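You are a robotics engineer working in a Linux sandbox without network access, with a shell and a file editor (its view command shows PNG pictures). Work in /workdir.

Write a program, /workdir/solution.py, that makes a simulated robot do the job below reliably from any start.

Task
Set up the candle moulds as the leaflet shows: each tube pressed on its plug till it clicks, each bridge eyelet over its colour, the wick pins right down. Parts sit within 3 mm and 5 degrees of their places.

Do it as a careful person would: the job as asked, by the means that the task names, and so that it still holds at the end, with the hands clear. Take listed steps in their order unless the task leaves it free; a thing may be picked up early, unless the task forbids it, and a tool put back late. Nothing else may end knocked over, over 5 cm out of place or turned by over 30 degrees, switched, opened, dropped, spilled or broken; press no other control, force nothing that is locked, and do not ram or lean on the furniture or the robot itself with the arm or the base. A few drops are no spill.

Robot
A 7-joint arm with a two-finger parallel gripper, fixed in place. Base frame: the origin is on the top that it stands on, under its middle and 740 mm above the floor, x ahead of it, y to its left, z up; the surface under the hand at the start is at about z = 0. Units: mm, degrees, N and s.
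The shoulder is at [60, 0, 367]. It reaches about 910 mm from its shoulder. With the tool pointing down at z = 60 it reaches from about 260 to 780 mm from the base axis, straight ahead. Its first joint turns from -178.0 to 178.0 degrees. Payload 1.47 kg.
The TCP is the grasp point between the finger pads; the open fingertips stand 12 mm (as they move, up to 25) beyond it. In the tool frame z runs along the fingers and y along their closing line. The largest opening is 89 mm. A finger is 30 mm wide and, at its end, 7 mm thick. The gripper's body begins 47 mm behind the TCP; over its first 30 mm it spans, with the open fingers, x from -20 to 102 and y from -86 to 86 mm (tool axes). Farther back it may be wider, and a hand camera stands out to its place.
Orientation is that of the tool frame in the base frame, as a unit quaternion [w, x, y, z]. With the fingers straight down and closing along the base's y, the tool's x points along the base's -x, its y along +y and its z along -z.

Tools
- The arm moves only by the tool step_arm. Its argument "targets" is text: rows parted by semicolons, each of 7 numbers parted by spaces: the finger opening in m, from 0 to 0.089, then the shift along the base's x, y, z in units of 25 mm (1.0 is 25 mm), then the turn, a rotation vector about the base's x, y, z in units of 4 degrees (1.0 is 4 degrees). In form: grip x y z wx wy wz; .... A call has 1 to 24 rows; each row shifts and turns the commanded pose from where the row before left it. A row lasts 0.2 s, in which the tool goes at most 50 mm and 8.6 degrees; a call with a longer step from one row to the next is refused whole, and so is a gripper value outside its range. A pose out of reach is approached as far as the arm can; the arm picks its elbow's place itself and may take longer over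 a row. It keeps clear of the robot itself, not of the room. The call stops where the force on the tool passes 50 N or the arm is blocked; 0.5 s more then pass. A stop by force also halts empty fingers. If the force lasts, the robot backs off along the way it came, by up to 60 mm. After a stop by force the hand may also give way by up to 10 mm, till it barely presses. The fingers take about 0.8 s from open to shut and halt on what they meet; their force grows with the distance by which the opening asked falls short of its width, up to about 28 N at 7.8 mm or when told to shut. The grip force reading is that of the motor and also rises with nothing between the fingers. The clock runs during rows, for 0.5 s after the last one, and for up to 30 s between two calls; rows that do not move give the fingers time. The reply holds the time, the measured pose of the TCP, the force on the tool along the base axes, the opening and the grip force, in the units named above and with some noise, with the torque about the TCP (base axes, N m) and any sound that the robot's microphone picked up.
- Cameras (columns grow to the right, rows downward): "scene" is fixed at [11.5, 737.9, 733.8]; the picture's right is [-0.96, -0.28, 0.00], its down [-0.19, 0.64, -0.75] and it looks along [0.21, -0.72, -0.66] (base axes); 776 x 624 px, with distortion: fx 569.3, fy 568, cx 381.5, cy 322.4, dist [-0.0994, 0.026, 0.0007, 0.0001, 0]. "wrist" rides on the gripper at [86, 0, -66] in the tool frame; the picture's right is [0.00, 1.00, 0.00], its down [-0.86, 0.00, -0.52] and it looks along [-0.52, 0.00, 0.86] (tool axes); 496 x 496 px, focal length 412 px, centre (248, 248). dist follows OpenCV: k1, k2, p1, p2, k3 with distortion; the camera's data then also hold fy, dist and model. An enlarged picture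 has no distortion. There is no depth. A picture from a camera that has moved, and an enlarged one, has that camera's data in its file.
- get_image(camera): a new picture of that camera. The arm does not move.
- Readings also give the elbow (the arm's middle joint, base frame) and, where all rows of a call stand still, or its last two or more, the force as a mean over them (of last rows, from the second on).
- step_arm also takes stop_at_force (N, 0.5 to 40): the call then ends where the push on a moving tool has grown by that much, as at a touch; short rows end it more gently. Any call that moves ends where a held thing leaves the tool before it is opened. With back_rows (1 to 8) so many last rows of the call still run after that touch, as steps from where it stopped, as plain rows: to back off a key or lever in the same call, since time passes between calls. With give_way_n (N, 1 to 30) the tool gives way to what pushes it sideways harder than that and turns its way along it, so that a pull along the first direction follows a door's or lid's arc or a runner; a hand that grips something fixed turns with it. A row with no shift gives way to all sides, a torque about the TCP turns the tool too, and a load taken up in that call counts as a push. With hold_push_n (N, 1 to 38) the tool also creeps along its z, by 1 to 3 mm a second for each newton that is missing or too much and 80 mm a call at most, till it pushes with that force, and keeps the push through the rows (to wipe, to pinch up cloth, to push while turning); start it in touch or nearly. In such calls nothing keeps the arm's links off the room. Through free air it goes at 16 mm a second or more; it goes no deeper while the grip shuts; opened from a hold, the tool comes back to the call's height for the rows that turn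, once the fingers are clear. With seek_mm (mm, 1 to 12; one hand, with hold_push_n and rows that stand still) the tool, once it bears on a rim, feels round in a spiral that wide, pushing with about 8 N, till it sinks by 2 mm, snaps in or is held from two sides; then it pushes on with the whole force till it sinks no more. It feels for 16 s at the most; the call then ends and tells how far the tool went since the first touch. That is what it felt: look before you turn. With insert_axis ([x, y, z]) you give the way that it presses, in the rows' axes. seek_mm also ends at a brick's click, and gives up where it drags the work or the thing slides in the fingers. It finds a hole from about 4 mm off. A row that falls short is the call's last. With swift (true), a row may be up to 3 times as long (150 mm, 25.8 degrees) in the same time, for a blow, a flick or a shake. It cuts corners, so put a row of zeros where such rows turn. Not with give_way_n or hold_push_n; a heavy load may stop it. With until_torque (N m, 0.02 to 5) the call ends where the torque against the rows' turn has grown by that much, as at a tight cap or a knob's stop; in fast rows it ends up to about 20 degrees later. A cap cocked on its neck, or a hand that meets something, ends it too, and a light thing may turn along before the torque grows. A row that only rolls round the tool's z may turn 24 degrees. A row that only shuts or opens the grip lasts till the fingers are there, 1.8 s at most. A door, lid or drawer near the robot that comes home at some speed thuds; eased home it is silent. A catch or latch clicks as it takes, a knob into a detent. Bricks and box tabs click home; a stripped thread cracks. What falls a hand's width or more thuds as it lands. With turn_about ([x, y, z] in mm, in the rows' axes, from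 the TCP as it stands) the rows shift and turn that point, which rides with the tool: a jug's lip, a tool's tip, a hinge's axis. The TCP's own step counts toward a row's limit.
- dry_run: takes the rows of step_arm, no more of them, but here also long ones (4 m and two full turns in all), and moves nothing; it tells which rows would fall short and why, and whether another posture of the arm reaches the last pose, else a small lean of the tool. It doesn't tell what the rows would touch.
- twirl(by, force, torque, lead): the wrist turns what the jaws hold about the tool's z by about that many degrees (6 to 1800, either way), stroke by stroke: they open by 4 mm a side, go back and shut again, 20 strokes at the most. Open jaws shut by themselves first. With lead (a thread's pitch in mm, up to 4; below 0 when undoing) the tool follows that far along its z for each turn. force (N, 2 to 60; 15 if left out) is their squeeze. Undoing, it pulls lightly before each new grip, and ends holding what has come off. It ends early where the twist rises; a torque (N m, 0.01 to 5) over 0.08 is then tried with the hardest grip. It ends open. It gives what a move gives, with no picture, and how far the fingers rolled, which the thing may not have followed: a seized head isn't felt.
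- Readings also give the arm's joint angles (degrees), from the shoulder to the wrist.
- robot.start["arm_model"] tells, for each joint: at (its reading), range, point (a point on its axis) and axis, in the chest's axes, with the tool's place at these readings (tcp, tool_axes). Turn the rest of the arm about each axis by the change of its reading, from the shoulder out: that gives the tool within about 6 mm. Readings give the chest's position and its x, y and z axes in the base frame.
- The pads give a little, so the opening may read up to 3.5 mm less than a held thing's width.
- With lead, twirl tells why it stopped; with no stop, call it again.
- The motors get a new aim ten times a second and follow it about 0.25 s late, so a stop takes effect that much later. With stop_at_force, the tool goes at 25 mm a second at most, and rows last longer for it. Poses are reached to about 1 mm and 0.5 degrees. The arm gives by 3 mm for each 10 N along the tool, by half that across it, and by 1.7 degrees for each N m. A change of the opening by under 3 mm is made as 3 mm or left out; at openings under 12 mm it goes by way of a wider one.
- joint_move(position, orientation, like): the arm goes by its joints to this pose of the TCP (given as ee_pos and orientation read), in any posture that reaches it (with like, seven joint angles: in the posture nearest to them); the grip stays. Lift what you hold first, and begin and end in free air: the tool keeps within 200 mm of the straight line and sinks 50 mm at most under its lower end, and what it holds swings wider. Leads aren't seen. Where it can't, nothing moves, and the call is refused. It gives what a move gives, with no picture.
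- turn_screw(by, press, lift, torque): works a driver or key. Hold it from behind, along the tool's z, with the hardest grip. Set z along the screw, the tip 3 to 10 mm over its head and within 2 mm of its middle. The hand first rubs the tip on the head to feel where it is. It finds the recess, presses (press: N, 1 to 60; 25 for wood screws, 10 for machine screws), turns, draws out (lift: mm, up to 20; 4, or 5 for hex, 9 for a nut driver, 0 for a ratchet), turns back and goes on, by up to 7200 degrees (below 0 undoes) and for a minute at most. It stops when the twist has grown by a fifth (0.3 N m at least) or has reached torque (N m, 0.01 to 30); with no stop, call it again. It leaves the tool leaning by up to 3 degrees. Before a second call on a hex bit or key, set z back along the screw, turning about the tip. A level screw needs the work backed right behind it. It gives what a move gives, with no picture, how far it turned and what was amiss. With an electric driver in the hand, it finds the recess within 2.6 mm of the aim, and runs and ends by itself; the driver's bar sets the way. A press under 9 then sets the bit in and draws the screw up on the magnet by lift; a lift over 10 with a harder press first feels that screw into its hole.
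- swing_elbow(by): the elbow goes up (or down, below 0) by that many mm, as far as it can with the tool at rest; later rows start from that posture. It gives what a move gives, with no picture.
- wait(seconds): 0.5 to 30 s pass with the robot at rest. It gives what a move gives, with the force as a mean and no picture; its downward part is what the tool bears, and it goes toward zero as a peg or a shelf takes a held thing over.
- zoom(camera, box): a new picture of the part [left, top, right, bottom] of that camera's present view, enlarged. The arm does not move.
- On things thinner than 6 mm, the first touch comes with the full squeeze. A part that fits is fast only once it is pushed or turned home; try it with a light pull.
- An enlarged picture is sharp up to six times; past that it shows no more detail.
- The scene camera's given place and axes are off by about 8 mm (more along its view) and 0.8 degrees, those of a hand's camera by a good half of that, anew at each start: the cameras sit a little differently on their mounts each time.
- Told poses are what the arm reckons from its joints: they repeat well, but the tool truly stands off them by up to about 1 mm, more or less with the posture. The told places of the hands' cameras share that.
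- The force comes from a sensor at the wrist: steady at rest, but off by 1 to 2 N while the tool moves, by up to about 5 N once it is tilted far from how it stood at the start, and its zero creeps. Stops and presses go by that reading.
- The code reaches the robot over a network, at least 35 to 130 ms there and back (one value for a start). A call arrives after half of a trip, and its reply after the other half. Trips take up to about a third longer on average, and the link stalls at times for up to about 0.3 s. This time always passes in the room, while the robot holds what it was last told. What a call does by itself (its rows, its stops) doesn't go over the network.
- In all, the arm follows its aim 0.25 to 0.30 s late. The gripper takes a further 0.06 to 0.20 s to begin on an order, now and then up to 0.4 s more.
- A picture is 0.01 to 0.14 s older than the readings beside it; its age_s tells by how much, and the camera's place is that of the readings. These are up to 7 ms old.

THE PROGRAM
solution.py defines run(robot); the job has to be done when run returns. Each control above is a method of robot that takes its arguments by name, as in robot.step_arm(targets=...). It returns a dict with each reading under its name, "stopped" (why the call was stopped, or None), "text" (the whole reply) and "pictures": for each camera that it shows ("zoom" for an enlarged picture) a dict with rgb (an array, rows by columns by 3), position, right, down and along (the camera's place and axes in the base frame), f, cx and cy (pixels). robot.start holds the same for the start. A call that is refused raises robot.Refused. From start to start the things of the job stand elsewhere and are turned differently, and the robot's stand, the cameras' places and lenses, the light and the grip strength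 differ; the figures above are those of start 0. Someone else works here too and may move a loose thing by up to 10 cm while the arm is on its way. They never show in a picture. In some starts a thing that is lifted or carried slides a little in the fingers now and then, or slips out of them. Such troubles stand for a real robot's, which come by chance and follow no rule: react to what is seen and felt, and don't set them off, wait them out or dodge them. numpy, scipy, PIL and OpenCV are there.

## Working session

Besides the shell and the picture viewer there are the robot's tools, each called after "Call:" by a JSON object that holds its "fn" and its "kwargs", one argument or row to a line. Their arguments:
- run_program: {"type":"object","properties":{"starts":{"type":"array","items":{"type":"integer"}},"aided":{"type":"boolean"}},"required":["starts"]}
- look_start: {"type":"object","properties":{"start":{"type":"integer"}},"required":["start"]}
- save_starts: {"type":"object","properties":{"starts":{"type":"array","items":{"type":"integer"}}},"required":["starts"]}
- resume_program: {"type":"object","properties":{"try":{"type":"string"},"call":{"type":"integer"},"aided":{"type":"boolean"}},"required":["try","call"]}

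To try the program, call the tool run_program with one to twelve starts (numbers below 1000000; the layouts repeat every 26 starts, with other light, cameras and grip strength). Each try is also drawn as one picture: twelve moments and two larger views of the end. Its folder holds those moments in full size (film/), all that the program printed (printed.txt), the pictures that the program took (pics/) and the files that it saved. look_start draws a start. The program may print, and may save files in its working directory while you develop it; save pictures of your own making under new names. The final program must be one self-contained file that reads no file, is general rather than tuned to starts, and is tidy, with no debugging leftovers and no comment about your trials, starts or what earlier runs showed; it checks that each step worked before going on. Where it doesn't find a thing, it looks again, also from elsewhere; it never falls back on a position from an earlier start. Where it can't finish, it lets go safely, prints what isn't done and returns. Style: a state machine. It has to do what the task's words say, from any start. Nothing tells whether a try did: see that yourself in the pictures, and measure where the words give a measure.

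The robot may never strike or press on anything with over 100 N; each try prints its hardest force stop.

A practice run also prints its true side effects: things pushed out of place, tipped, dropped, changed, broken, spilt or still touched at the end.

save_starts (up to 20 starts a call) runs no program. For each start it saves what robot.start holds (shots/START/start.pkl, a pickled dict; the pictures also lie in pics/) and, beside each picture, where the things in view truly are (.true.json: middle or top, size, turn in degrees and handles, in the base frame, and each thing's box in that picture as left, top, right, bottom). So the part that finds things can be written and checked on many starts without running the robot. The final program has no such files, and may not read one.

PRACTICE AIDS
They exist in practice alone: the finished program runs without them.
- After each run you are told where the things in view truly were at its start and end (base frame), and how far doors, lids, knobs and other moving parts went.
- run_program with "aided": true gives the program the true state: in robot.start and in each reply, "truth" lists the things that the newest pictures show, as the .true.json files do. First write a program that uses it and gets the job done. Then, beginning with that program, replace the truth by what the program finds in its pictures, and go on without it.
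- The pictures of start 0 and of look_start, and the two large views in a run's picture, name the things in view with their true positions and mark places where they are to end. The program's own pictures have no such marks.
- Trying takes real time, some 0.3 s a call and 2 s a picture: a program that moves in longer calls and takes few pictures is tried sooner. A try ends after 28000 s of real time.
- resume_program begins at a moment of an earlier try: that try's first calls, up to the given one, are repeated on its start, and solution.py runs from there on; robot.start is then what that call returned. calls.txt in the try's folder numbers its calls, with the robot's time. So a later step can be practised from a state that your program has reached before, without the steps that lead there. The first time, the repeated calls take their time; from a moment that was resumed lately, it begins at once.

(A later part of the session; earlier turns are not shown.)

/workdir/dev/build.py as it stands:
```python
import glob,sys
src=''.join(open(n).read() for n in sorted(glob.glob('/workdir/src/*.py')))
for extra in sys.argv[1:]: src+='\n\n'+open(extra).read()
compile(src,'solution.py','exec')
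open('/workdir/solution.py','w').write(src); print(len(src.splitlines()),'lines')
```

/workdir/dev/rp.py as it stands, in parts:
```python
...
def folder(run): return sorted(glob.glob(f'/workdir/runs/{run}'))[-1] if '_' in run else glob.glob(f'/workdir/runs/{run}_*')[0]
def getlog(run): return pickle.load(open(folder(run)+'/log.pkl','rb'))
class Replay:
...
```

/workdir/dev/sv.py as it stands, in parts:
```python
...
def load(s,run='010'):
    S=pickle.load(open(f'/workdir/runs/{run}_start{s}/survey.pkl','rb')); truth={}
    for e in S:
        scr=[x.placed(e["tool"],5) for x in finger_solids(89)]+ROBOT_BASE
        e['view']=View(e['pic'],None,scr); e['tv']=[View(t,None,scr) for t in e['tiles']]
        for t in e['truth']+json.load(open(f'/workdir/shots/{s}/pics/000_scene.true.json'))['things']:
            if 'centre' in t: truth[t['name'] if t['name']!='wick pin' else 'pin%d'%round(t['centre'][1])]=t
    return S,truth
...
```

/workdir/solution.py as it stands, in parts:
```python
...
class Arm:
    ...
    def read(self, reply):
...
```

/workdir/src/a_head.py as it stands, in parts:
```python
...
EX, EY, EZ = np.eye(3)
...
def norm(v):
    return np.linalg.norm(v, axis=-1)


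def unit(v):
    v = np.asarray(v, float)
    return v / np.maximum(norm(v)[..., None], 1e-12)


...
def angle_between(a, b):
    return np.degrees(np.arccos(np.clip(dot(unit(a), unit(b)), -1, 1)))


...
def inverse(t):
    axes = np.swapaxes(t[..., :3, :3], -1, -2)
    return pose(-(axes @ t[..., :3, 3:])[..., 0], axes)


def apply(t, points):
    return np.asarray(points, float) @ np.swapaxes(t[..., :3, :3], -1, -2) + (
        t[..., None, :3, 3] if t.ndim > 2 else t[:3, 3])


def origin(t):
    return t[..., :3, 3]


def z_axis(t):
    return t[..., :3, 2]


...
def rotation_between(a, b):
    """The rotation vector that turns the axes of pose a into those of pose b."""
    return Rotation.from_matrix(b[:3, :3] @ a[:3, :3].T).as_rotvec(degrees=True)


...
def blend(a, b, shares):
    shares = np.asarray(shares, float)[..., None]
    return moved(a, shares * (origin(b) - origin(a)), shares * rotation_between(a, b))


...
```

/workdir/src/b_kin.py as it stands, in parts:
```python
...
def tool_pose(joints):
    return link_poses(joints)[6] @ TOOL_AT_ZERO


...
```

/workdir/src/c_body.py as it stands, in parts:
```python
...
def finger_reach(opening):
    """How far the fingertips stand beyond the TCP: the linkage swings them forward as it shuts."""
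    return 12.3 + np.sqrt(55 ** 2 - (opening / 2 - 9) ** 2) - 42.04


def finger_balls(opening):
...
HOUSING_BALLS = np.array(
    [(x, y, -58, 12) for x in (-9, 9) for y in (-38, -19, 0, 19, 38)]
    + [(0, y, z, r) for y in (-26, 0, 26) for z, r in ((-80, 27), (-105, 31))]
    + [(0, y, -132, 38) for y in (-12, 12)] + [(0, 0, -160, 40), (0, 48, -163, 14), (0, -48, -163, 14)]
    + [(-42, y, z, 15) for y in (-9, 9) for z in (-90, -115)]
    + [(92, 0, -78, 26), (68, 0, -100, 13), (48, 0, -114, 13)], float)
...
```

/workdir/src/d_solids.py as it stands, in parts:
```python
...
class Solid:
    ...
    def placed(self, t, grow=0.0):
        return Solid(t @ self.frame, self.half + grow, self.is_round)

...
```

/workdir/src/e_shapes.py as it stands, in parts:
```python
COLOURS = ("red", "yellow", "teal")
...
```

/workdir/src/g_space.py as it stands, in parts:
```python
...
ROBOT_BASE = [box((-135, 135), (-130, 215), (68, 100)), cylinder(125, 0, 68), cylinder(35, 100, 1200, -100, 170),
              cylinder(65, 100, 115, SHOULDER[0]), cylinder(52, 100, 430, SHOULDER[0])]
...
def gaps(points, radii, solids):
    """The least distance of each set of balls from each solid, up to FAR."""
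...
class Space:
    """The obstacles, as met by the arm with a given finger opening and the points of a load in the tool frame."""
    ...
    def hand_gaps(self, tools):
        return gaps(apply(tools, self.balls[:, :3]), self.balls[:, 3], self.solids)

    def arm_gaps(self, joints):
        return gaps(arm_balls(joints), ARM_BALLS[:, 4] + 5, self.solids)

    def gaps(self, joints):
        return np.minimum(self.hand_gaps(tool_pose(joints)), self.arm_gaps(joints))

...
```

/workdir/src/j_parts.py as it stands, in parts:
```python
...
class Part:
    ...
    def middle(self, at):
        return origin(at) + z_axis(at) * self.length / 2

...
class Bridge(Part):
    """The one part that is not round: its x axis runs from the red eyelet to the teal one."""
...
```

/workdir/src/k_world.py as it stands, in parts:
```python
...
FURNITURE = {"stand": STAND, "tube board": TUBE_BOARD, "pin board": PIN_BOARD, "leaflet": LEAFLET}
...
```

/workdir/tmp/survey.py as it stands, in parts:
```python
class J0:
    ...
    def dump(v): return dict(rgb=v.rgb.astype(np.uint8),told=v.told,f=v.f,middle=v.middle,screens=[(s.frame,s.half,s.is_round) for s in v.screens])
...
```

Call:
{"fn": "run_program", "kwargs": {
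  "starts": [13,14,25],
  "aided": true
}}

```text
start 13: the program ran to its end; ended at 464 s after 352 calls; force stops 0; side effects: cm tube0 is still touched; picture: runs/022_start13/film.png
truly, at the start (base frame, mm): candle mould stand middle [323.0, -366.0, 62.0], turned -95.0 degrees; red mould plug middle [228.0, -207.0, 15.0], turned 24.0 degrees; wick pin middle [249.0, -601.0, 63.0], turned -84.0 degrees; yellow mould plug middle [293.0, -136.0, 19.0], turned -82.0 degrees; wick pin middle [256.0, -660.0, 63.0], turned -84.0 degrees; teal mould plug middle [362.0, -167.0, 19.0], turned -89.0 degrees; wick pin middle [263.0, -720.0, 63.0], turned -84.0 degrees; pin bridge middle [187.0, -667.0, 21.0], turned -84.0 degrees; slim mould tube middle [212.0, -119.0, 24.0], turned -44.0 degrees; middle mould tube middle [280.0, -47.0, 43.0], turned -82.0 degrees; stout mould tube middle [350.0, -61.0, 32.0], turned -83.0 degrees; pin board middle [222.0, -663.0, 27.0], turned -84.0 degrees
truly, at the end (base frame, mm): candle mould stand middle [323.0, -366.0, 62.0], turned -95.0 degrees; red mould plug middle [329.0, -296.0, 31.0], turned 156.0 degrees; wick pin middle [249.0, -601.0, 63.0], turned -84.0 degrees; yellow mould plug middle [323.0, -361.0, 31.0], turned -87.0 degrees; wick pin middle [256.0, -660.0, 63.0], turned -84.0 degrees; teal mould plug middle [317.0, -433.0, 31.0], turned -146.0 degrees; wick pin middle [263.0, -720.0, 63.0], turned -84.0 degrees; pin bridge middle [187.0, -667.0, 21.0], turned -84.0 degrees; slim mould tube middle [418.0, -330.0, 246.0], turned 166.0 degrees; middle mould tube middle [323.0, -361.0, 69.0], turned -87.0 degrees; stout mould tube middle [317.0, -433.0, 69.0], turned 166.0 degrees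; leaflet middle [553.0, -366.0, 133.0], turned -89.0 degrees; tube board middle [292.0, -91.0, 4.0], turned -82.0 degrees
Setback: joint_move was refused: it found no way there; nothing moved
Setback: joint_move was refused: it found no way there; nothing moved
Setback: joint_move was refused: it found no way there; nothing moved
Setback: joint_move was refused: it found no way there; nothing moved
Setback: joint_move was refused: it found no way there; nothing moved
Setback: joint_move was refused: it found no way there; nothing moved
Setback: joint_move was refused: it found no way there; nothing moved
Not done: red tube, bridge, pin for the red mould, pin for the yellow mould, pin for the teal mould

start 14: the program ran to its end; ended at 285 s after 221 calls; force stops 0; side effects: none; picture: runs/022_start14/film.png
truly, at the start (base frame, mm): candle mould stand middle [277.0, 6.0, 62.0], turned -88.0 degrees; red mould plug middle [173.0, 149.0, 16.0], turned -120.0 degrees; wick pin middle [184.0, -251.0, 63.0], turned -81.0 degrees; yellow mould plug middle [252.0, 216.0, 19.0], turned 8.0 degrees; wick pin middle [193.0, -310.0, 63.0], turned -81.0 degrees; teal mould plug middle [359.0, 204.0, 19.0], turned 89.0 degrees; wick pin middle [203.0, -369.0, 63.0], turned -81.0 degrees; slim mould tube middle [149.0, 268.0, 24.0], turned -96.0 degrees; middle mould tube middle [253.0, 293.0, 28.0], turned -126.0 degrees; stout mould tube middle [344.0, 298.0, 32.0], turned 169.0 degrees; leaflet middle [485.0, -84.0, 133.0], turned -96.0 degrees; tube board middle [245.0, 250.0, 4.0], turned -90.0 degrees
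truly, at the end (base frame, mm): candle mould stand middle [277.0, 6.0, 62.0], turned -88.0 degrees; red mould plug middle [173.0, 149.0, 16.0], turned -120.0 degrees; yellow mould plug middle [277.0, 13.0, 31.0], turned 10.0 degrees; teal mould plug middle [280.0, -60.0, 31.0], turned -29.0 degrees; pin bridge middle [125.0, -320.0, 21.0], turned -81.0 degrees; slim mould tube middle [148.0, 265.0, 24.0], turned -101.0 degrees; middle mould tube middle [251.0, 291.0, 28.0], turned -126.0 degrees; stout mould tube middle [340.0, 299.0, 32.0], turned 169.0 degrees; leaflet middle [485.0, -84.0, 133.0], turned -96.0 degrees; tube board middle [245.0, 250.0, 4.0], turned -90.0 degrees; pin board middle [159.0, -315.0, 27.0], turned -81.0 degrees
Setback: the red plug is not where it was
Setback: joint_move was refused: it found no way there; nothing moved
Setback: joint_move was refused: it found no way there; nothing moved
Setback: joint_move was refused: it found no way there; nothing moved
Setback: joint_move was refused: it found no way there; nothing moved
Setback: joint_move was refused: it found no way there; nothing moved
Not done: red plug, red tube, yellow tube, teal tube, bridge, pin for the red mould, pin for the yellow mould, pin for the teal mould

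start 25: the program ran to its end; ended at 400 s after 327 calls; force stops 0; side effects: cm tube1 is still touched; picture: runs/022_start25/film.png
truly, at the start (base frame, mm): candle mould stand middle [308.0, 241.0, 62.0], turned -2.0 degrees; red mould plug middle [174.0, 432.0, 17.0], turned -162.0 degrees; wick pin middle [245.0, 5.0, 63.0], turned -83.0 degrees; yellow mould plug middle [290.0, 455.0, 19.0], turned -90.0 degrees; wick pin middle [253.0, -54.0, 63.0], turned -83.0 degrees; teal mould plug middle [386.0, 430.0, 19.0], turned 60.0 degrees; wick pin middle [261.0, -114.0, 63.0], turned -83.0 degrees; pin bridge middle [184.0, -62.0, 21.0], turned -83.0 degrees; slim mould tube middle [219.0, 508.0, 24.0], turned 9.0 degrees; middle mould tube middle [272.0, 536.0, 28.0], turned -9.0 degrees; stout mould tube middle [527.0, 486.0, 24.0], turned 149.0 degrees; leaflet middle [555.0, 240.0, 133.0], turned -90.0 degrees; pin board middle [219.0, -58.0, 27.0], turned -83.0 degrees
truly, at the end (base frame, mm): candle mould stand middle [308.0, 241.0, 62.0], turned -2.0 degrees; red mould plug middle [238.0, 245.0, 31.0], turned 163.0 degrees; wick pin middle [245.0, 5.0, 63.0], turned -83.0 degrees; yellow mould plug middle [302.0, 242.0, 31.0], turned -92.0 degrees; wick pin middle [253.0, -54.0, 63.0], turned -83.0 degrees; teal mould plug middle [373.0, 239.0, 31.0], turned 43.0 degrees; wick pin middle [261.0, -114.0, 63.0], turned -83.0 degrees; pin bridge middle [184.0, -62.0, 21.0], turned -83.0 degrees; slim mould tube middle [222.0, 509.0, 24.0], turned 10.0 degrees; middle mould tube middle [275.0, 535.0, 150.0], turned 4.0 degrees; stout mould tube middle [527.0, 486.0, 24.0], turned 149.0 degrees; tube board middle [295.0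, 500.0, 4.0], turned -90.0 degrees; purple towel middle [261.0, 771.0, 28.0], its own corners [[200.0, 827.0, 55.0], [168.0, 718.0, 33.0], [318.0, 708.0, 38.0], [352.0, 824.0, 8.0]], 18% lying open; green linen box middle [260.0, 770.0, 35.0], turned -90.0 degrees; leaflet middle [555.0, 240.0, 133.0], turned -90.0 degrees
Setback: the yellow plug is not where it was
Setback: the red plug is not where it was
Setback: the teal plug cannot be taken where it lies
Setback: joint_move was refused: it found no way there; nothing moved
Setback: joint_move was refused: it found no way there; nothing moved
Setback: joint_move was refused: it found no way there; nothing moved
Setback: joint_move was refused: it found no way there; nothing moved
Setback: joint_move was refused: it found no way there; nothing moved
Setback: joint_move was refused: it found no way there; nothing moved
Not done: red tube, yellow tube, teal tube, bridge, pin for the red mould, pin for the yellow mould, pin for the teal mould
```

```bash
cd /workdir && cat > tmp/r1.py <<'EOF'
import sys; sys.path.insert(0,'dev')
from dv import *
from rp import getlog
for run in sys.argv[1:]:
    log=getlog(run); q=np.array(log[0][2]['joint angles']); print('==',run)
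    sp=Space([],40); sp.solids=ROBOT_BASE
    worst=[]
    for i,(n,k,r) in enumerate(log):
        if n=='joint_move':
            g=np.array(k['like']); path=q+np.linspace(0,1,30)[:,None]*(g-q); T=tool_pose(path); P=origin(T)
            d=unit(P[-1]-P[0]); off=norm((P-P[0])-np.outer((P-P[0])@d,d)).max(); dip=min(P[0,2],P[-1,2])-P[:,2].min()
            hg=sp.hand_gaps(T).min(0); ag=sp.arm_gaps(path).min(0)
            s=f"{i} off {off:.0f} dip {dip:.0f} hand {hg.min():.0f} arm {ag.min():.0f} z {P[0,2]:.0f}->{P[-1,2]:.0f} {np.round(q).astype(int)} -> {np.round(g).astype(int)}"
            if 'refused' in r: print('REF',s)
            else: worst.append((dip,min(hg.min(),ag.min()),np.abs(np.array(r['joint angles'])-g).max(),s))
        if 'joint angles' in r: q=np.array(r['joint angles'])
    print(' ok maxdip',max(worst)[3]); print(' ok mingap',min(worst,key=lambda w:w[1])[3]); w=max(worst,key=lambda w:w[2]); print(' ok maxerr',w[2],w[3])
EOF
python tmp/r1.py 022_start13 022_start14 022_start25
```

```text
== 022_start13
REF 274 off 8 dip 1 hand 60 arm 60 z 122->136 [ -16    6  -13  152 -136  -13  -75] -> [ -50   32  -12  131 -110  -48  -31]
REF 342 off 36 dip 0 hand 60 arm 60 z 185->169 [ -36   17  -25  130 -108  -22  -54] -> [-62  15 -13 138 -53  -1  -5]
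REF 344 off 34 dip 0 hand 60 arm 60 z 200->182 [ -31   16  -29  127 -116  -24  -46] -> [-54  15 -14 135 -57  -1 -17]
REF 346 off 37 dip 0 hand 60 arm 60 z 215->194 [ -27   15  -32  125 -122  -26  -38] -> [-52  15 -16 134 -60  -2 -13]
REF 348 off 39 dip 0 hand 60 arm 60 z 230->207 [ -24   14  -35  123 -127  -28  -32] -> [-51  14 -18 133 -63  -3 -10]
REF 350 off 38 dip 0 hand 60 arm 60 z 246->200 [ -21   13  -38  121 -132  -30  -27] -> [-49  17 -19 132 -65  -6  -7]
REF 352 off 40 dip 0 hand 60 arm 60 z 261->212 [ -18   12  -40  119 -136  -32  -22] -> [-48  16 -20 131 -67  -7  -5]
 ok maxdip 26 off 21 dip 9 hand 60 arm 60 z 227->211 [-44  20  -1 108 -12  56  -5] -> [-88  17   2 121  49  59 -63]
 ok mingap 95 off 8 dip 0 hand 60 arm -1 z 235->154 [-89 -34  -5 169  42  63 -63] -> [-59 -20  -3 169  21  40 -31]
 ok maxerr 6.452758412714047 35 off 29 dip 0 hand 60 arm 59 z 180->254 [-95   8  -5 146 -21   2 -48] -> [-114    3   -1  170  -93  -57  -34]
== 022_start14
REF 208 off 67 dip 5 hand 41 arm 29 z 238->162 [-37 -28  30 166 -52  15  99] -> [ -65  -30   58  176 -115  -51   81]
REF 211 off 31 dip 22 hand 19 arm 19 z 119->102 [-47 -13  40 173 -77   9  78] -> [ -77   12   61  177 -118   -9   71]
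REF 213 off 21 dip 0 hand 60 arm 21 z 165->88 [ -7 -34  13 181 -34  24  46] -> [-42 -11  37 179 -76   8  58]
REF 217 off 36 dip 27 hand 19 arm 19 z 119->102 [-36 -13  33 173 -72  17  55] -> [ -77   12   61  177 -118   -9   71]
REF 221 off 24 dip 20 hand 19 arm 19 z 95->102 [-41  -7  36 173 -77  12  48] -> [ -77   12   61  177 -118   -9   71]
 ok maxdip 207 off 62 dip 17 hand 60 arm 50 z 242->238 [ -9 -24   1 155  10  81 117] -> [-37 -27  30 166 -53  15  99]
 ok mingap 172 off 7 dip 0 hand 60 arm 14 z 107->148 [-14 -15  26 178  25  17 -60] -> [ 11 -22  11 171  18  40 -42]
 ok maxerr 21.409312727891013 70 off 25 dip 0 hand 60 arm 60 z 260->271 [-31   3   6 128  35  69 -60] -> [ 13  -2   3 131  34  67 -53]
== 022_start25
REF 317 off 35 dip 12 hand 60 arm 60 z 90->143 [ 68  50   3  81  -9  63 -18] -> [ 73  47  -3 101 -31 101 162]
REF 319 off 35 dip 17 hand 60 arm 60 z 105->143 [ 68  48   3  81  -9  65 -18] -> [ 73  47  -3 101 -31 101 162]
REF 321 off 35 dip 23 hand 60 arm 60 z 120->143 [ 68  47   3  81  -9  66 -19] -> [ 73  47  -3 101 -31 101 162]
REF 323 off 35 dip 30 hand 60 arm 60 z 136->143 [ 68  46   3  81  -9  68 -19] -> [ 73  47  -3 101 -31 101 162]
REF 325 off 34 dip 18 hand 60 arm 60 z 151->113 [ 68  44   3  81  -9  69 -19] -> [ 73  51  -3  99 -30  99 163]
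REF 327 off 33 dip 12 hand 60 arm 60 z 167->113 [ 68  43   3  81  -8  71 -19] -> [ 73  51  -3  99 -30  99 163]
 ok maxdip 78 off 33 dip 19 hand 60 arm 57 z 258->197 [ 95  28   3 100 -55  70  68] -> [ 99  14   3 135   5   3  38]
 ok mingap 87 off 13 dip 0 hand 60 arm 10 z 206->78 [ 98  34   2 169  49 -83  34] -> [ 80  31   1 144  26 -25 -20]
 ok maxerr 7.92448640596341 96 off 6 dip 0 hand 60 arm 60 z 156->252 [ 62  22   1 119   2  39 -74] -> [ 83   8  -3 122 -12  44 -58]
```

```bash
cd /workdir && cat > tmp/r2.py <<'EOF'
import sys,time; sys.path.insert(0,'dev')
import rp,pickle,numpy as np
run=sys.argv[1]
G={}; exec(compile(open(rp.folder(run)+'/solution.py').read(),'sol','exec'),G)
R=rp.Replay(run,None); job=G['Job'](R); rec=[]
call=job.arm.call
def c(name,**k):
    if name=='joint_move':
        w=job.world
        rec.append(dict(i=R.i+1,q=job.arm.joints.copy(),g=np.array(k['like']),ref='refused' in R.log[R.i+1][2],grip=job.arm.grip,held=job.held,part=job.part and job.part.name,poses=dict(w.poses),clutter=[(s.frame,s.half) for s in w.clutter]))
    return call(name,**k)
job.arm.call=c
t=time.time()
try: job.run()
except rp.End: pass
print(R.i,len(R.log),time.time()-t)
pickle.dump(rec,open(f'tmp/jm_{run}.pkl','wb'))
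EOF
python tmp/r2.py 022_start13 | tail -2 & python tmp/r2.py 022_start25 | tail -2; wait; python tmp/r2.py 022_start14 | tail -2; sed -n 1,60p src/d_solids.py
```

```text
Not done: red tube, yellow tube, teal tube, bridge, pin for the red mould, pin for the yellow mould, pin for the teal mould
327 328 64.02918839454651
Not done: red tube, bridge, pin for the red mould, pin for the yellow mould, pin for the teal mould
352 353 64.21695756912231
Not done: red plug, red tube, yellow tube, teal tube, bridge, pin for the red mould, pin for the yellow mould, pin for the teal mould
221 222 48.1651074886322

# ---------------------------------------------------------------- solids and the parts' shapes


class Solid:
    """A box, or a cylinder round its z axis."""

    def __init__(self, frame, half, is_round):
        self.frame, self.half, self.is_round = frame, np.array(half, float), is_round
        self.back = inverse(frame)

    def placed(self, t, grow=0.0):
        return Solid(t @ self.frame, self.half + grow, self.is_round)

    def distance(self, points):
        p = np.abs(points @ self.back[:3, :3].T + self.back[:3, 3])
        x, y, z = (p[..., i] - self.half[i] for i in range(3))
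        if self.is_round:
            x = y = np.hypot(p[..., 0], p[..., 1]) - self.half[0]
            outside = np.hypot(np.maximum(x, 0), np.maximum(z, 0))
        else:
            outside = np.sqrt(np.maximum(x, 0) ** 2 + np.maximum(y, 0) ** 2 + np.maximum(z, 0) ** 2)
        return outside + np.minimum(np.maximum(np.maximum(x, y), z), 0)

    def outline(self):
        """Points on its side faces, about a centimetre apart."""
        x, y, z = (np.linspace(-half, half, int(half / 5) + 2) for half in self.half)
        if self.is_round:
            angles, z = grid(np.linspace(0, 360, 4 * int(self.half[0] / 5 + 1), endpoint=False), z)
            return apply(self.frame, self.half[0] * heading(angles) + z[:, None] * EZ)
        return apply(self.frame, np.column_stack(grid(x, y[[0, -1]], z)))

    def within(self, eye, aim, cone):
        """Whether it may reach into the cone of a half angle round a line of sight."""
        way, size = origin(self.frame) - eye, norm(self.half)
        return norm(way) <= size or angle_between(way, aim) < cone + np.degrees(np.arcsin(size / norm(way)))

    def crossing(self, start, end):
        """At what share of the way from start to end a line enters; inf where it misses."""
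        a = start @ self.back[:3, :3].T + self.back[:3, 3]
        d = (end - start) @ self.back[:3, :3].T + 1e-9
        near, far = (-self.half - a) / d, (self.half - a) / d
        enter, leave = np.minimum(near, far).max(-1), np.maximum(near, far).min(-1)
        if self.is_round:
            dd, ad = dot(d[..., :2], d[..., :2]), dot(a[..., :2], d[..., :2])
            square = ad ** 2 - dd * (dot(a[..., :2], a[..., :2]) - self.half[0] ** 2)
            root = np.sqrt(np.maximum(square, 0))
            enter, leave = np.maximum(enter, (-ad - root) / dd), np.minimum(leave, (-ad + root) / dd)
        return np.where((enter < leave) & (leave > 0) & (enter < 1), enter, np.inf)


def box(x, y, z):
    spans = np.array([x, y, z], float)
    return Solid(pose(spans.mean(1)), np.abs(spans[:, 1] - spans[:, 0]) / 2, False)


def cylinder(radius, low, high, x=0.0, y=0.0):
    return Solid(pose((x, y, (low + high) / 2)), (radius, radius, (high - low) / 2), True)
```

```bash
cd /workdir && cat > tmp/r3.py <<'EOF'
import sys; sys.path.insert(0,'dev')
from dv import *
parts={p.name:p for k in (Plug,Tube,Pin) for p in map(k,COLOURS)}; parts['bridge']=Bridge()
shapes={**FURNITURE,**{n:p.shape for n,p in parts.items()}}
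for run in sys.argv[1:]:
    print('==',run); rows=[]
    for m in pickle.load(open(f'tmp/jm_{run}.pkl','rb')):
        if not m['poses']: continue
        names=[];sol=[]
        for n,at in m['poses'].items():
            for s in shapes[n].solids: names.append(n); sol.append(s.placed(at))
        names=['table']+['base']*5+names
        sp=Space(sol,m['grip'] if m['held'] is None else parts[m['part']].width)
        path=m['q']+np.linspace(0,1,30)[:,None]*(m['g']-m['q']); T=tool_pose(path)
        hg=sp.hand_gaps(T); ag=sp.arm_gaps(path)
        ghost=99
        if m['held'] is not None:
            p=parts[m['part']]; gs=[s.placed(T[0]@m['held']) for s in p.shape.solids]
            b=HOUSING_BALLS; ghost=gaps(apply(T,b[:,:3]),b[:,3],gs).min()
        lean=angle_between(z_axis(T),-EZ)
        s=f"{m['i']} {'REF' if m['ref'] else 'ok '} hand {hg.min():.0f} {names[hg.min(0).argmin()]} @{hg.min(1).argmin()} arm {ag.min():.0f} {names[ag.min(0).argmin()]} ghost {ghost:.0f} lean {lean[0]:.0f} {lean.max():.0f} {lean[-1]:.0f} rot {norm(rotation_between(T[0],T[-1])):.0f}"+(f" held {m['part']} tilt {angle_between(z_axis(T@m['held']),z_axis(T[0]@m['held'])).max():.0f}" if m['held'] is not None else '')
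        if m['ref'] or hg.min()<12 or (m['held'] is not None and 'tube' in m['part']): print(s)
EOF
python tmp/r3.py 022_start13 022_start25 022_start14
```

```text
== 022_start13
219 ok  hand 24 stand @22 arm 60 table ghost 14 lean 15 15 15 rot 5 held yellow tube tilt 0
237 ok  hand 3 yellow tube @0 arm 60 table ghost 99 lean 15 15 0 rot 43
274 REF hand 38 stand @29 arm 60 table ghost 32 lean 15 38 38 rot 100 held teal tube tilt 81
276 ok  hand 46 stand @29 arm 60 table ghost 32 lean 15 37 37 rot 99 held teal tube tilt 81
277 ok  hand 17 stand @9 arm 60 table ghost 32 lean 37 75 75 rot 90 held teal tube tilt 56
341 ok  hand 35 stand @4 arm 60 table ghost 3 lean 0 30 30 rot 118 held red tube tilt 117
342 REF hand 33 stand @25 arm 60 table ghost 32 lean 30 33 28 rot 122 held red tube tilt 122
344 REF hand 34 stand @29 arm 60 table ghost 18 lean 30 35 30 rot 100 held red tube tilt 100
346 REF hand 41 stand @29 arm 60 table ghost 15 lean 30 37 32 rot 100 held red tube tilt 100
348 REF hand 51 stand @29 arm 60 table ghost 14 lean 30 38 34 rot 100 held red tube tilt 100
350 REF hand 49 stand @29 arm 60 table ghost 0 lean 30 38 35 rot 99 held red tube tilt 99
352 REF hand 60 table @0 arm 60 table ghost -0 lean 30 40 36 rot 99 held red tube tilt 99
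== 022_start25
317 REF hand 24 red tube @6 arm 60 table ghost 4 lean 15 75 75 rot 174 held yellow tube tilt 93
319 REF hand 33 red tube @6 arm 60 table ghost -1 lean 15 75 75 rot 174 held yellow tube tilt 93
321 REF hand 43 red tube @7 arm 60 table ghost -5 lean 15 75 75 rot 174 held yellow tube tilt 93
323 REF hand 50 stand @29 arm 60 table ghost -8 lean 15 75 75 rot 174 held yellow tube tilt 93
325 REF hand 37 yellow plug @26 arm 60 table ghost -19 lean 15 75 75 rot 174 held yellow tube tilt 93
327 REF hand 39 yellow plug @26 arm 60 table ghost -24 lean 15 75 75 rot 174 held yellow tube tilt 93
== 022_start14
184 ok  hand 4 stand @0 arm 60 table ghost 99 lean 21 21 11 rot 23
208 REF hand 27 stand @22 arm 29 base ghost 99 lean 38 39 20 rot 97
211 REF hand 10 base @29 arm 19 base ghost 99 lean 23 23 20 rot 56
213 REF hand 21 stand @16 arm 21 base ghost 99 lean 23 26 16 rot 24
217 REF hand 10 base @29 arm 19 base ghost 99 lean 26 26 20 rot 48
221 REF hand 10 base @29 arm 19 base ghost 99 lean 18 20 20 rot 38
```

```bash
cd /workdir && tail -8 runs/022_start13/calls.txt; tail -4 runs/022_start25/calls.txt; python - <<'EOF'
import pickle,numpy as np,sys
sys.path.insert(0,'dev')
from rp import getlog
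s=pickle.load(open('shots/5/start.pkl','rb'))
print([j['range'] for j in s['arm_model']['joints']] if isinstance(s['arm_model'],dict) and 'joints' in s['arm_model'] else s['arm_model'])
for run in ('022_start13','022_start25'):
    log=getlog(run); print(log[-1][1]); 
Q=np.array([r['joint angles'] for run in ('022_start13','022_start25','022_start14') for n,k,r in getlog(run) if 'joint angles' in r]); print(Q.min(0),Q.max(0))
EOF
```

```text
338 451.4 s step_arm
339 454.7 s step_arm
340 456.7 s joint_move
341 458.0 s step_arm
342 459.4 s step_arm
343 460.9 s step_arm
344 462.4 s step_arm
345 463.7 s step_arm
318 394.7 s step_arm
319 396.3 s step_arm
320 397.9 s step_arm
321 399.3 s step_arm
{'at': [-67.5, -17.3, 5.77, 139.76, 2.04, 57.47, 116.87], 'range': [[-175.0, 175.0], [-116.0, 118.0], [-175.0, 175.0], [-3.0, 181.0], [-175.0, 175.0], [-95.0, 178.0], [-175.0, 175.0]], 'point': [[60.0, 0.0, 0.0], [60.0, 0.0, 0.0], [26.6, 80.5, 279.8], [50.6, 36.5, 295.3], [202.6, -256.9, 176.5], [202.6, -256.9, 176.5], [237.1, -324.7, 79.5]], 'axis': [[0.0, 0.0, 1.0], [0.9239, 0.3827, 0.0], [-0.1138, 0.2748, 0.9547], [0.8825, 0.4694, -0.0299], [0.3817, -0.7518, -0.5377], [0.8917, 0.4527, 0.0001], [0.0002, -0.0001, -1.0]], 'slides': [False, False, False, False, False, False, False], 'tcp': [237.1, -324.7, -70.3], 'tool_axes': [[-1.0, -0.0007, -0.0002], [-0.0007, 1.0, -0.0001], [0.0002, -0.0001, -1.0]]}
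{'position': [350.67336485290014, -471.15658725675263, 211.75871656348409], 'like': [-47.804009464697074, 16.290085707607943, -19.952378342469327, 130.94346933206822, -67.41881102333397, -7.176223065722681, -4.849999999999998], 'orientation': [0.28826531664054483, 0.9473441922630389, 0.07518790944333016, 0.11742600598316497]}
{'position': [298.41915989713357, 257.4653722221842, 113.03029769853413], 'like': [72.56028592949514, 51.434627145761354, -2.9614778936323813, 99.49349079115754, -30.481246450292094, 98.82704018843458, 163.0], 'orientation': [0.38004405606754554, 0.6202558579907221, -0.4951236295639522, 0.4750808115713994]}
[-111.   -50.2  -72.6   49.  -170.5  -82.8 -163.2] [101.4  74.7  42.7 180.7  69.3  92.1 165.9]
```

```bash
cd /workdir && cat > tmp/probe.py <<'EOF'
def jm(robot,q,like=True,tag=''):
    T=tool_pose(np.array(q,float)); x,y,z,w=Rotation.from_matrix(T[:3,:3]).as_quat()
    k=dict(position=origin(T).tolist(),orientation=[float(w),float(x),float(y),float(z)])
    if like: k['like']=[float(v) for v in q]
    try:
        r=robot.joint_move(**k); print(tag,'ok',np.round(q).astype(int),'->',np.round(r['joint angles']).astype(int),r.get('stopped') or ''); return True
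    except robot.Refused as e: print(tag,'REF',np.round(q).astype(int),str(e)[:30]); return False
def run(robot):
    q0=np.array(robot.start['joint angles']); g=np.array([-47.8,16.29,-19.95,130.94,-67.42,-7.18,-4.85]); print(q0)
    for tag,q,like in [('same',g,True),('nolike',g,False),('half',(q0+g)/2,True),('3/4',q0+.75*(g-q0),True),('q6+',g+[0,0,0,0,0,20,0],True),('q6-',g+[0,0,0,0,0,-20,0],True)]:
        if jm(robot,q,like,tag): jm(robot,q0,True,'  back')
    jm(robot,q0+(g-q0)/3); jm(robot,q0+2*(g-q0)/3); jm(robot,g); jm(robot,q0,True,'back')
EOF
python dev/build.py tmp/probe.py
```

```text
1876 lines
```

Call:
{"fn": "resume_program", "kwargs": {
  "try": "022_start13",
  "call": 345
}}

```text
start 13: the program ran to its end; ended at 482 s after 13 calls; force stops 0; side effects: cm tube0 is still touched; picture: runs/023_start13/film.png
truly, at the start (base frame, mm): candle mould stand middle [323.0, -366.0, 62.0], turned -95.0 degrees; red mould plug middle [228.0, -207.0, 15.0], turned 24.0 degrees; wick pin middle [249.0, -601.0, 63.0], turned -84.0 degrees; yellow mould plug middle [293.0, -136.0, 19.0], turned -82.0 degrees; wick pin middle [256.0, -660.0, 63.0], turned -84.0 degrees; teal mould plug middle [362.0, -167.0, 19.0], turned -89.0 degrees; wick pin middle [263.0, -720.0, 63.0], turned -84.0 degrees; pin bridge middle [187.0, -667.0, 21.0], turned -84.0 degrees; slim mould tube middle [212.0, -119.0, 24.0], turned -44.0 degrees; middle mould tube middle [280.0, -47.0, 43.0], turned -82.0 degrees; stout mould tube middle [350.0, -61.0, 32.0], turned -83.0 degrees; pin board middle [222.0, -663.0, 27.0], turned -84.0 degrees
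truly, at the end (base frame, mm): candle mould stand middle [323.0, -366.0, 62.0], turned -95.0 degrees; red mould plug middle [329.0, -296.0, 31.0], turned 156.0 degrees; wick pin middle [249.0, -601.0, 63.0], turned -84.0 degrees; yellow mould plug middle [323.0, -361.0, 31.0], turned -87.0 degrees; wick pin middle [256.0, -660.0, 63.0], turned -84.0 degrees; teal mould plug middle [317.0, -432.0, 31.0], turned -147.0 degrees; wick pin middle [263.0, -720.0, 63.0], turned -84.0 degrees; pin bridge middle [187.0, -667.0, 21.0], turned -84.0 degrees; slim mould tube middle [355.0, -480.0, 196.0], turned 112.0 degrees; middle mould tube middle [323.0, -361.0, 69.0], turned -87.0 degrees; stout mould tube middle [317.0, -432.0, 69.0], turned 166.0 degrees; leaflet middle [553.0, -366.0, 133.0], turned -89.0 degrees; pin board middle [222.0, -663.0, 27.0], turned -84.0 degrees; tube board middle [292.0, -91.0, 4.0], turned -82.0 degrees; teal t-shirt middle [440.0, -863.0, 30.0], its own corners (two of the hem, then the upper outer ends) [[386.0, -879.0, 1.0], [398.0, -817.0, 1.0], [422.0, -767.0, 1.0], [485.0, -881.0, 1.0]], the middle of its top edge [428.0, -812.0, 33.0], 21% lying open
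[ -18.4   12.4  -39.9  119.1 -135.9  -31.4  -21.8]
same REF [-48  16 -20 131 -67  -7  -5] it found no way there; nothing
nolike ok [-48  16 -20 131 -67  -7  -5] -> [-22  26 -50 121 -99 -20  34] 
  back ok [ -18   12  -40  119 -136  -31  -22] -> [ -16   13  -42  119 -135  -32  -22] 
half ok [ -33   14  -30  125 -102  -19  -13] -> [ -32   15  -31  124 -103  -20  -12] 
  back ok [ -18   12  -40  119 -136  -31  -22] -> [ -22   12  -36  119 -137  -31  -21] 
3/4 REF [-40  15 -25 128 -85 -13  -9] it found no way there; nothing
q6+ REF [-48  16 -20 131 -67  13  -5] it found no way there; nothing
q6- ok [-48  16 -20 131 -67 -27  -5] -> [-47  16 -20 131 -68 -27  -5] 
  back ok [ -18   12  -40  119 -136  -31  -22] -> [ -18   13  -40  119 -136  -32  -21] 
 ok [ -28   14  -33  123 -113  -23  -16] -> [ -25   14  -36  124 -111  -24  -18] 
 ok [-38  15 -27 127 -90 -15 -10] -> [-38  15 -27 128 -88 -15 -13] 
 ok [-48  16 -20 131 -67  -7  -5] -> [-48  16 -20 130 -72  -7   0] 
back REF [ -18   12  -40  119 -136  -31  -22] it found no way there; nothing
```

```bash
cd /workdir && cat > tmp/r4.py <<'EOF'
import sys; sys.path.insert(0,'dev')
from dv import *
cases=[]
for run in ('022_start13','022_start25','022_start14'):
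    for m in pickle.load(open(f'tmp/jm_{run}.pkl','rb')):
        cases.append((run[-2:]+':'+str(m['i']),m['ref'],m['q'],m['g'],m['held'] is not None))
q0=np.array([-18.4,12.4,-39.9,119.1,-135.9,-31.4,-21.8]); g=np.array([-47.8,16.29,-19.95,130.94,-67.42,-7.18,-4.85])
cases+=[('nolike',0,q0,np.array([-22,26,-50,121,-99,-20,34]),1),('half',0,q0,(q0+g)/2,1),('3/4',1,q0,q0+.75*(g-q0),1),('q6+',1,q0,g+[0,0,0,0,0,20,0],1),('q6-',0,q0,g+[0,0,0,0,0,-20,0],1)]
rows=[]
for tag,ref,q,g,held in cases:
    s=np.linspace(0,1,31); path=q+s[:,None]*(g-q); T=tool_pose(path)
    S=blend(T[0],T[-1],s); dev=max(norm(rotation_between(a,b)) for a,b in zip(T,S))
    gt=T[:,2,:3]; a0=angle_between(gt,gt[0]); a1=angle_between(gt,gt[-1])
    P=origin(T); d=P[-1]-P[0]
    rows.append((ref,held,f"{tag:8} {'REF' if ref else 'ok '} held {int(held)} slerpdev {dev:4.0f} g:end {a0[-1]:4.0f} over {max(a0.max(),a1.max())-a0[-1]:4.0f} sum {(a0+a1).max()-a0[-1]:4.0f} min {np.minimum(a0,a1).max():4.0f} len {norm(d):4.0f} maxdq {np.abs(g-q).max():4.0f} rot {norm(rotation_between(T[0],T[-1])):4.0f}",(a0+a1).max()-a0[-1],a0[-1]))
for r in rows:
    if r[0] or (r[1] and (r[3]>1 or r[4]>15)): print(r[2])
print(max((r for r in rows if not r[0]),key=lambda r:r[3])[2])
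EOF
python tmp/r4.py
```

```text
13:184   ok  held 1 slerpdev    4 g:end   17 over    0 sum    5 min   10 len  131 maxdq  110 rot  131
13:274   REF held 1 slerpdev    3 g:end   48 over    0 sum    2 min   24 len  132 maxdq   44 rot  100
13:276   ok  held 1 slerpdev    3 g:end   48 over    0 sum    2 min   24 len  123 maxdq   41 rot   99
13:277   ok  held 1 slerpdev    6 g:end   56 over    0 sum    1 min   27 len  267 maxdq   41 rot   90
13:341   ok  held 1 slerpdev    3 g:end   30 over    0 sum    7 min   18 len  135 maxdq   55 rot  118
13:342   REF held 1 slerpdev    1 g:end   34 over    0 sum    5 min   19 len  225 maxdq   55 rot  122
13:344   REF held 1 slerpdev    2 g:end   29 over    0 sum    4 min   16 len  174 maxdq   58 rot  100
13:346   REF held 1 slerpdev    2 g:end   30 over    0 sum    5 min   17 len  172 maxdq   61 rot  100
13:348   REF held 1 slerpdev    3 g:end   32 over    0 sum    5 min   19 len  171 maxdq   64 rot  100
13:350   REF held 1 slerpdev    3 g:end   34 over    0 sum    5 min   19 len  165 maxdq   66 rot   99
13:352   REF held 1 slerpdev    4 g:end   36 over    0 sum    6 min   20 len  164 maxdq   68 rot   99
25:211   ok  held 1 slerpdev    6 g:end   28 over    0 sum    1 min   14 len  194 maxdq   55 rot   43
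25:317   REF held 1 slerpdev   30 g:end   90 over    7 sum   37 min   60 len  288 maxdq  180 rot  174
25:319   REF held 1 slerpdev   30 g:end   90 over    7 sum   37 min   61 len  286 maxdq  180 rot  174
25:321   REF held 1 slerpdev   30 g:end   90 over    7 sum   37 min   61 len  284 maxdq  181 rot  174
25:323   REF held 1 slerpdev   30 g:end   90 over    7 sum   37 min   60 len  284 maxdq  181 rot  174
25:325   REF held 1 slerpdev   30 g:end   90 over    7 sum   37 min   61 len  285 maxdq  182 rot  174
25:327   REF held 1 slerpdev   30 g:end   90 over    7 sum   37 min   61 len  288 maxdq  182 rot  174
14:208   REF held 0 slerpdev   12 g:end   31 over    2 sum    7 min   17 len  322 maxdq   66 rot   97
14:211   REF held 0 slerpdev    5 g:end   35 over    0 sum    4 min   19 len  214 maxdq   41 rot   56
14:213   REF held 0 slerpdev    6 g:end   13 over    0 sum    5 min    8 len   94 maxdq   42 rot   24
14:217   REF held 0 slerpdev    4 g:end   43 over    0 sum    1 min   22 len  213 maxdq   46 rot   48
14:221   REF held 0 slerpdev    2 g:end   37 over    0 sum    0 min   18 len  177 maxdq   41 rot   38
nolike   ok  held 1 slerpdev    3 g:end   36 over    0 sum    1 min   18 len  159 maxdq   56 rot   98
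half     ok  held 1 slerpdev    1 g:end   22 over    0 sum    1 min   11 len   73 maxdq   34 rot   48
3/4      REF held 1 slerpdev    2 g:end   30 over    0 sum    2 min   16 len  116 maxdq   51 rot   73
q6+      REF held 1 slerpdev    7 g:end   20 over    1 sum    8 min   13 len  230 maxdq   68 rot  105
q6-      ok  held 1 slerpdev    2 g:end   52 over    0 sum    4 min   27 len  112 maxdq   68 rot   96
14:94    ok  held 0 slerpdev  174 g:end   53 over    8 sum   28 min   37 len  199 maxdq  183 rot  117
```

```bash
cd /workdir && cat > tmp/r5.py <<'EOF'
import sys; sys.path.insert(0,'dev')
from dv import *
parts={p.name:p for k in (Plug,Tube,Pin) for p in map(k,COLOURS)}; parts['bridge']=Bridge()
cases=[]
for run in ('022_start13','022_start25'):
    for m in pickle.load(open(f'tmp/jm_{run}.pkl','rb')):
        if m['held'] is not None: cases.append((run[-2:]+':'+str(m['i']),m['ref'],m['q'],m['g'],m['held'],parts[m['part']]))
h,p=[c for c in cases if c[0]=='13:352'][0][4:]
q0=np.array([-18.4,12.4,-39.9,119.1,-135.9,-31.4,-21.8]); g=np.array([-47.8,16.29,-19.95,130.94,-67.42,-7.18,-4.85])
cases+=[(*c,h,p) for c in [('nolike',0,q0,np.array([-22,26,-50,121,-99,-20,34])),('half',0,q0,(q0+g)/2),('3/4',1,q0,q0+.75*(g-q0)),('q6+',1,q0,g+[0,0,0,0,0,20,0]),('q6-',0,q0,g+[0,0,0,0,0,-20,0]),('back',1,g,q0),('back6-',0,g+[0,0,0,0,0,-20,0],q0)]]
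for tag,ref,q,g,held,p in cases:
    s=np.linspace(0,1,41); path=q+s[:,None]*(g-q); T=tool_pose(path)
    gs=[x.placed(T[0]@held) for x in p.shape.solids]
    fb=finger_balls(p.width); up=fb[fb[:,2]<finger_reach(p.width)-40]; cam=HOUSING_BALLS[-3:]; body=HOUSING_BALLS[:-3]
    G=[gaps(apply(T,b[:,:3]),b[:,3],gs).min(1) for b in (up,body,cam)]
    mid=apply(inverse(T),p.middle(T[0]@held)[None])[:,0]
    print(f"{tag:8} {'REF' if ref else 'ok '} {p.name[-4:]} knuckle {G[0].min():4.0f} body {G[1].min():4.0f} cam {G[2].min():4.0f}",mid[[10,20,30,40]].round().astype(int).tolist())
EOF
python tmp/r5.py
```

```text
13:116   ok  plug knuckle   16 body   46 cam   60 [[-26, -16, 14], [-50, -33, 5], [-74, -52, -9], [-95, -72, -26]]
13:117   ok  plug knuckle   -7 body   12 cam   60 [[-20, -24, -1], [-36, -48, -25], [-49, -73, -53], [-58, -97, -83]]
13:153   ok  plug knuckle   17 body   50 cam   60 [[-18, -59, 15], [-59, -112, 9], [-121, -151, 1], [-199, -170, -10]]
13:184   ok  plug knuckle   26 body   56 cam   60 [[-32, -5, 26], [-52, -41, 28], [-38, -93, 27], [16, -134, 22]]
13:219   ok  tube knuckle  -17 body   14 cam   60 [[-26, -68, 5], [-43, -142, -6], [-48, -219, -21], [-41, -298, -41]]
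13:274   REF tube knuckle   11 body   32 cam   44 [[13, 11, 14], [43, 9, 19], [79, -17, 29], [105, -69, 41]]
13:276   ok  tube knuckle    9 body   32 cam   44 [[9, 13, 14], [37, 13, 18], [72, -10, 27], [100, -59, 40]]
13:277   ok  tube knuckle   16 body   32 cam   59 [[37, -37, 37], [52, -102, 59], [33, -183, 76], [-24, -263, 81]]
13:341   ok  tube knuckle   -1 body   31 cam    3 [[31, 14, 1], [64, 15, -14], [96, 0, -31], [123, -30, -48]]
13:342   REF tube knuckle    9 body   44 cam   32 [[55, 10, 8], [112, -19, -7], [146, -86, -30], [135, -174, -55]]
13:344   REF tube knuckle    8 body   38 cam   18 [[43, 0, 5], [84, -17, -11], [116, -53, -30], [129, -105, -52]]
13:346   REF tube knuckle    8 body   36 cam   15 [[40, -4, 3], [79, -23, -14], [109, -58, -35], [122, -107, -59]]
13:348   REF tube knuckle    9 body   32 cam   14 [[37, -8, 1], [73, -28, -17], [101, -61, -40], [114, -107, -65]]
13:350   REF tube knuckle    5 body   21 cam    0 [[30, -9, -3], [61, -25, -25], [88, -52, -50], [106, -93, -79]]
13:352   REF tube knuckle    0 body   15 cam   -0 [[27, -12, -5], [55, -28, -28], [81, -53, -55], [100, -91, -85]]
25:137   ok  plug knuckle   22 body   55 cam   60 [[47, -29, 21], [97, -51, 21], [148, -67, 21], [201, -75, 19]]
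25:211   ok  plug knuckle   16 body   50 cam   60 [[40, 44, 14], [77, 74, 17], [119, 92, 30], [165, 97, 52]]
25:273   ok  plug knuckle   27 body   54 cam   60 [[26, -41, 41], [53, -82, 58], [79, -123, 71], [104, -164, 80]]
25:317   REF tube knuckle   -3 body    4 cam   16 [[53, -41, -34], [18, -113, -99], [-77, -117, -173], [-139, -39, -249]]
25:319   REF tube knuckle   -4 body   -1 cam   15 [[51, -40, -37], [17, -107, -105], [-70, -110, -179], [-124, -39, -253]]
25:321   REF tube knuckle   -5 body   -5 cam   13 [[49, -38, -40], [17, -101, -110], [-63, -102, -184], [-109, -39, -257]]
25:323   REF tube knuckle   -6 body   -7 cam   12 [[47, -37, -44], [16, -95, -115], [-57, -94, -190], [-95, -39, -261]]
25:325   REF tube knuckle   -3 body  -19 cam    9 [[41, -32, -53], [14, -76, -130], [-35, -71, -205], [-50, -39, -272]]
25:327   REF tube knuckle   -3 body  -25 cam    8 [[38, -31, -57], [13, -70, -136], [-28, -63, -211], [-35, -39, -276]]
nolike   ok  tube knuckle  -10 body   18 cam  -11 [[27, 8, -3], [61, -3, -26], [88, -36, -52], [97, -88, -83]]
half     ok  tube knuckle    0 body   16 cam   25 [[14, -6, 6], [27, -13, -5], [41, -20, -16], [55, -28, -28]]
3/4      REF tube knuckle    0 body   16 cam    2 [[20, -9, 0], [41, -20, -16], [62, -33, -34], [81, -53, -55]]
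q6+      REF tube knuckle    2 body   19 cam  -28 [[47, -6, -15], [90, -20, -53], [126, -46, -99], [145, -88, -152]]
q6-      ok  tube knuckle  -18 body   13 cam   56 [[6, -19, 2], [16, -37, -10], [27, -62, -23], [34, -97, -37]]
back     REF tube knuckle   21 body   46 cam   60 [[-58, -16, 32], [-97, -54, 41], [-108, -98, 50], [-96, -129, 66]]
back6-   ok  tube knuckle   16 body   46 cam   60 [[-46, 17, 20], [-85, 8, 23], [-106, -15, 30], [-106, -38, 43]]
```

```bash
cd /workdir && cat > tmp/probe.py <<'EOF'
def jm(robot,q,like=True,tag=''):
    T=tool_pose(np.array(q,float)); x,y,z,w=Rotation.from_matrix(T[:3,:3]).as_quat()
    k=dict(position=origin(T).tolist(),orientation=[float(w),float(x),float(y),float(z)])
    if like: k['like']=[float(v) for v in q]
    try:
        r=robot.joint_move(**k); print(tag,'ok',np.round(r['joint angles']-np.array(q)).astype(int),r.get('stopped') or ''); return True
    except robot.Refused as e: print(tag,'REF'); return False
def run(robot):
    q0=np.array(robot.start['joint angles']); g=np.array([72.56,51.43,-2.96,99.49,-30.48,98.83,163]); print(q0)
    for a,b in [(0,.9),(0,.7),(0,.5),(0,.35),(0,.25)]:
        if jm(robot,q0+b*(g-q0),True,f'{a}-{b}'):
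            for c in (1,.85,.7,.6,.5):
                if c>b and jm(robot,q0+c*(g-q0),True,f'  then {c}'): break
            break
    q0=np.array(robot.wait(seconds=.5)['joint angles'])
    jm(robot,g,True,'end')
EOF
python dev/build.py tmp/probe.py
```

```text
1880 lines
```

Call:
{"fn": "resume_program", "kwargs": {
  "try": "022_start25",
  "call": 321
}}

```text
start 25: the program ran to its end; ended at 405 s after 4 calls; force stops 0; side effects: cm tube1 is still touched; picture: runs/024_start25/film.png
truly, at the start (base frame, mm): candle mould stand middle [308.0, 241.0, 62.0], turned -2.0 degrees; red mould plug middle [174.0, 432.0, 17.0], turned -162.0 degrees; wick pin middle [245.0, 5.0, 63.0], turned -83.0 degrees; yellow mould plug middle [290.0, 455.0, 19.0], turned -90.0 degrees; wick pin middle [253.0, -54.0, 63.0], turned -83.0 degrees; teal mould plug middle [386.0, 430.0, 19.0], turned 60.0 degrees; wick pin middle [261.0, -114.0, 63.0], turned -83.0 degrees; pin bridge middle [184.0, -62.0, 21.0], turned -83.0 degrees; slim mould tube middle [219.0, 508.0, 24.0], turned 9.0 degrees; middle mould tube middle [272.0, 536.0, 28.0], turned -9.0 degrees; stout mould tube middle [527.0, 486.0, 24.0], turned 149.0 degrees; leaflet middle [555.0, 240.0, 133.0], turned -90.0 degrees; pin board middle [219.0, -58.0, 27.0], turned -83.0 degrees
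truly, at the end (base frame, mm): candle mould stand middle [308.0, 241.0, 62.0], turned -2.0 degrees; red mould plug middle [238.0, 245.0, 31.0], turned 163.0 degrees; wick pin middle [245.0, 5.0, 63.0], turned -83.0 degrees; yellow mould plug middle [302.0, 242.0, 31.0], turned -92.0 degrees; wick pin middle [253.0, -54.0, 63.0], turned -83.0 degrees; teal mould plug middle [373.0, 239.0, 31.0], turned 43.0 degrees; wick pin middle [261.0, -114.0, 63.0], turned -83.0 degrees; pin bridge middle [184.0, -62.0, 21.0], turned -83.0 degrees; slim mould tube middle [222.0, 509.0, 24.0], turned 10.0 degrees; middle mould tube middle [302.0, 241.0, 108.0], turned 112.0 degrees; stout mould tube middle [527.0, 486.0, 24.0], turned 149.0 degrees; leaflet middle [555.0, 240.0, 133.0], turned -90.0 degrees; tube board middle [295.0, 500.0, 4.0], turned -90.0 degrees; pin board middle [219.0, -58.0, 27.0], turned -83.0 degrees
[ 68.1  42.6   3.4  80.8  -8.5  71.  -19.1]
0-0.9 ok [0 0 0 0 0 0 0] 
  then 1 ok [ 1  0 -1  0  0  0  0] 
end ok [ 1  0 -1  0  0  0  0]
```

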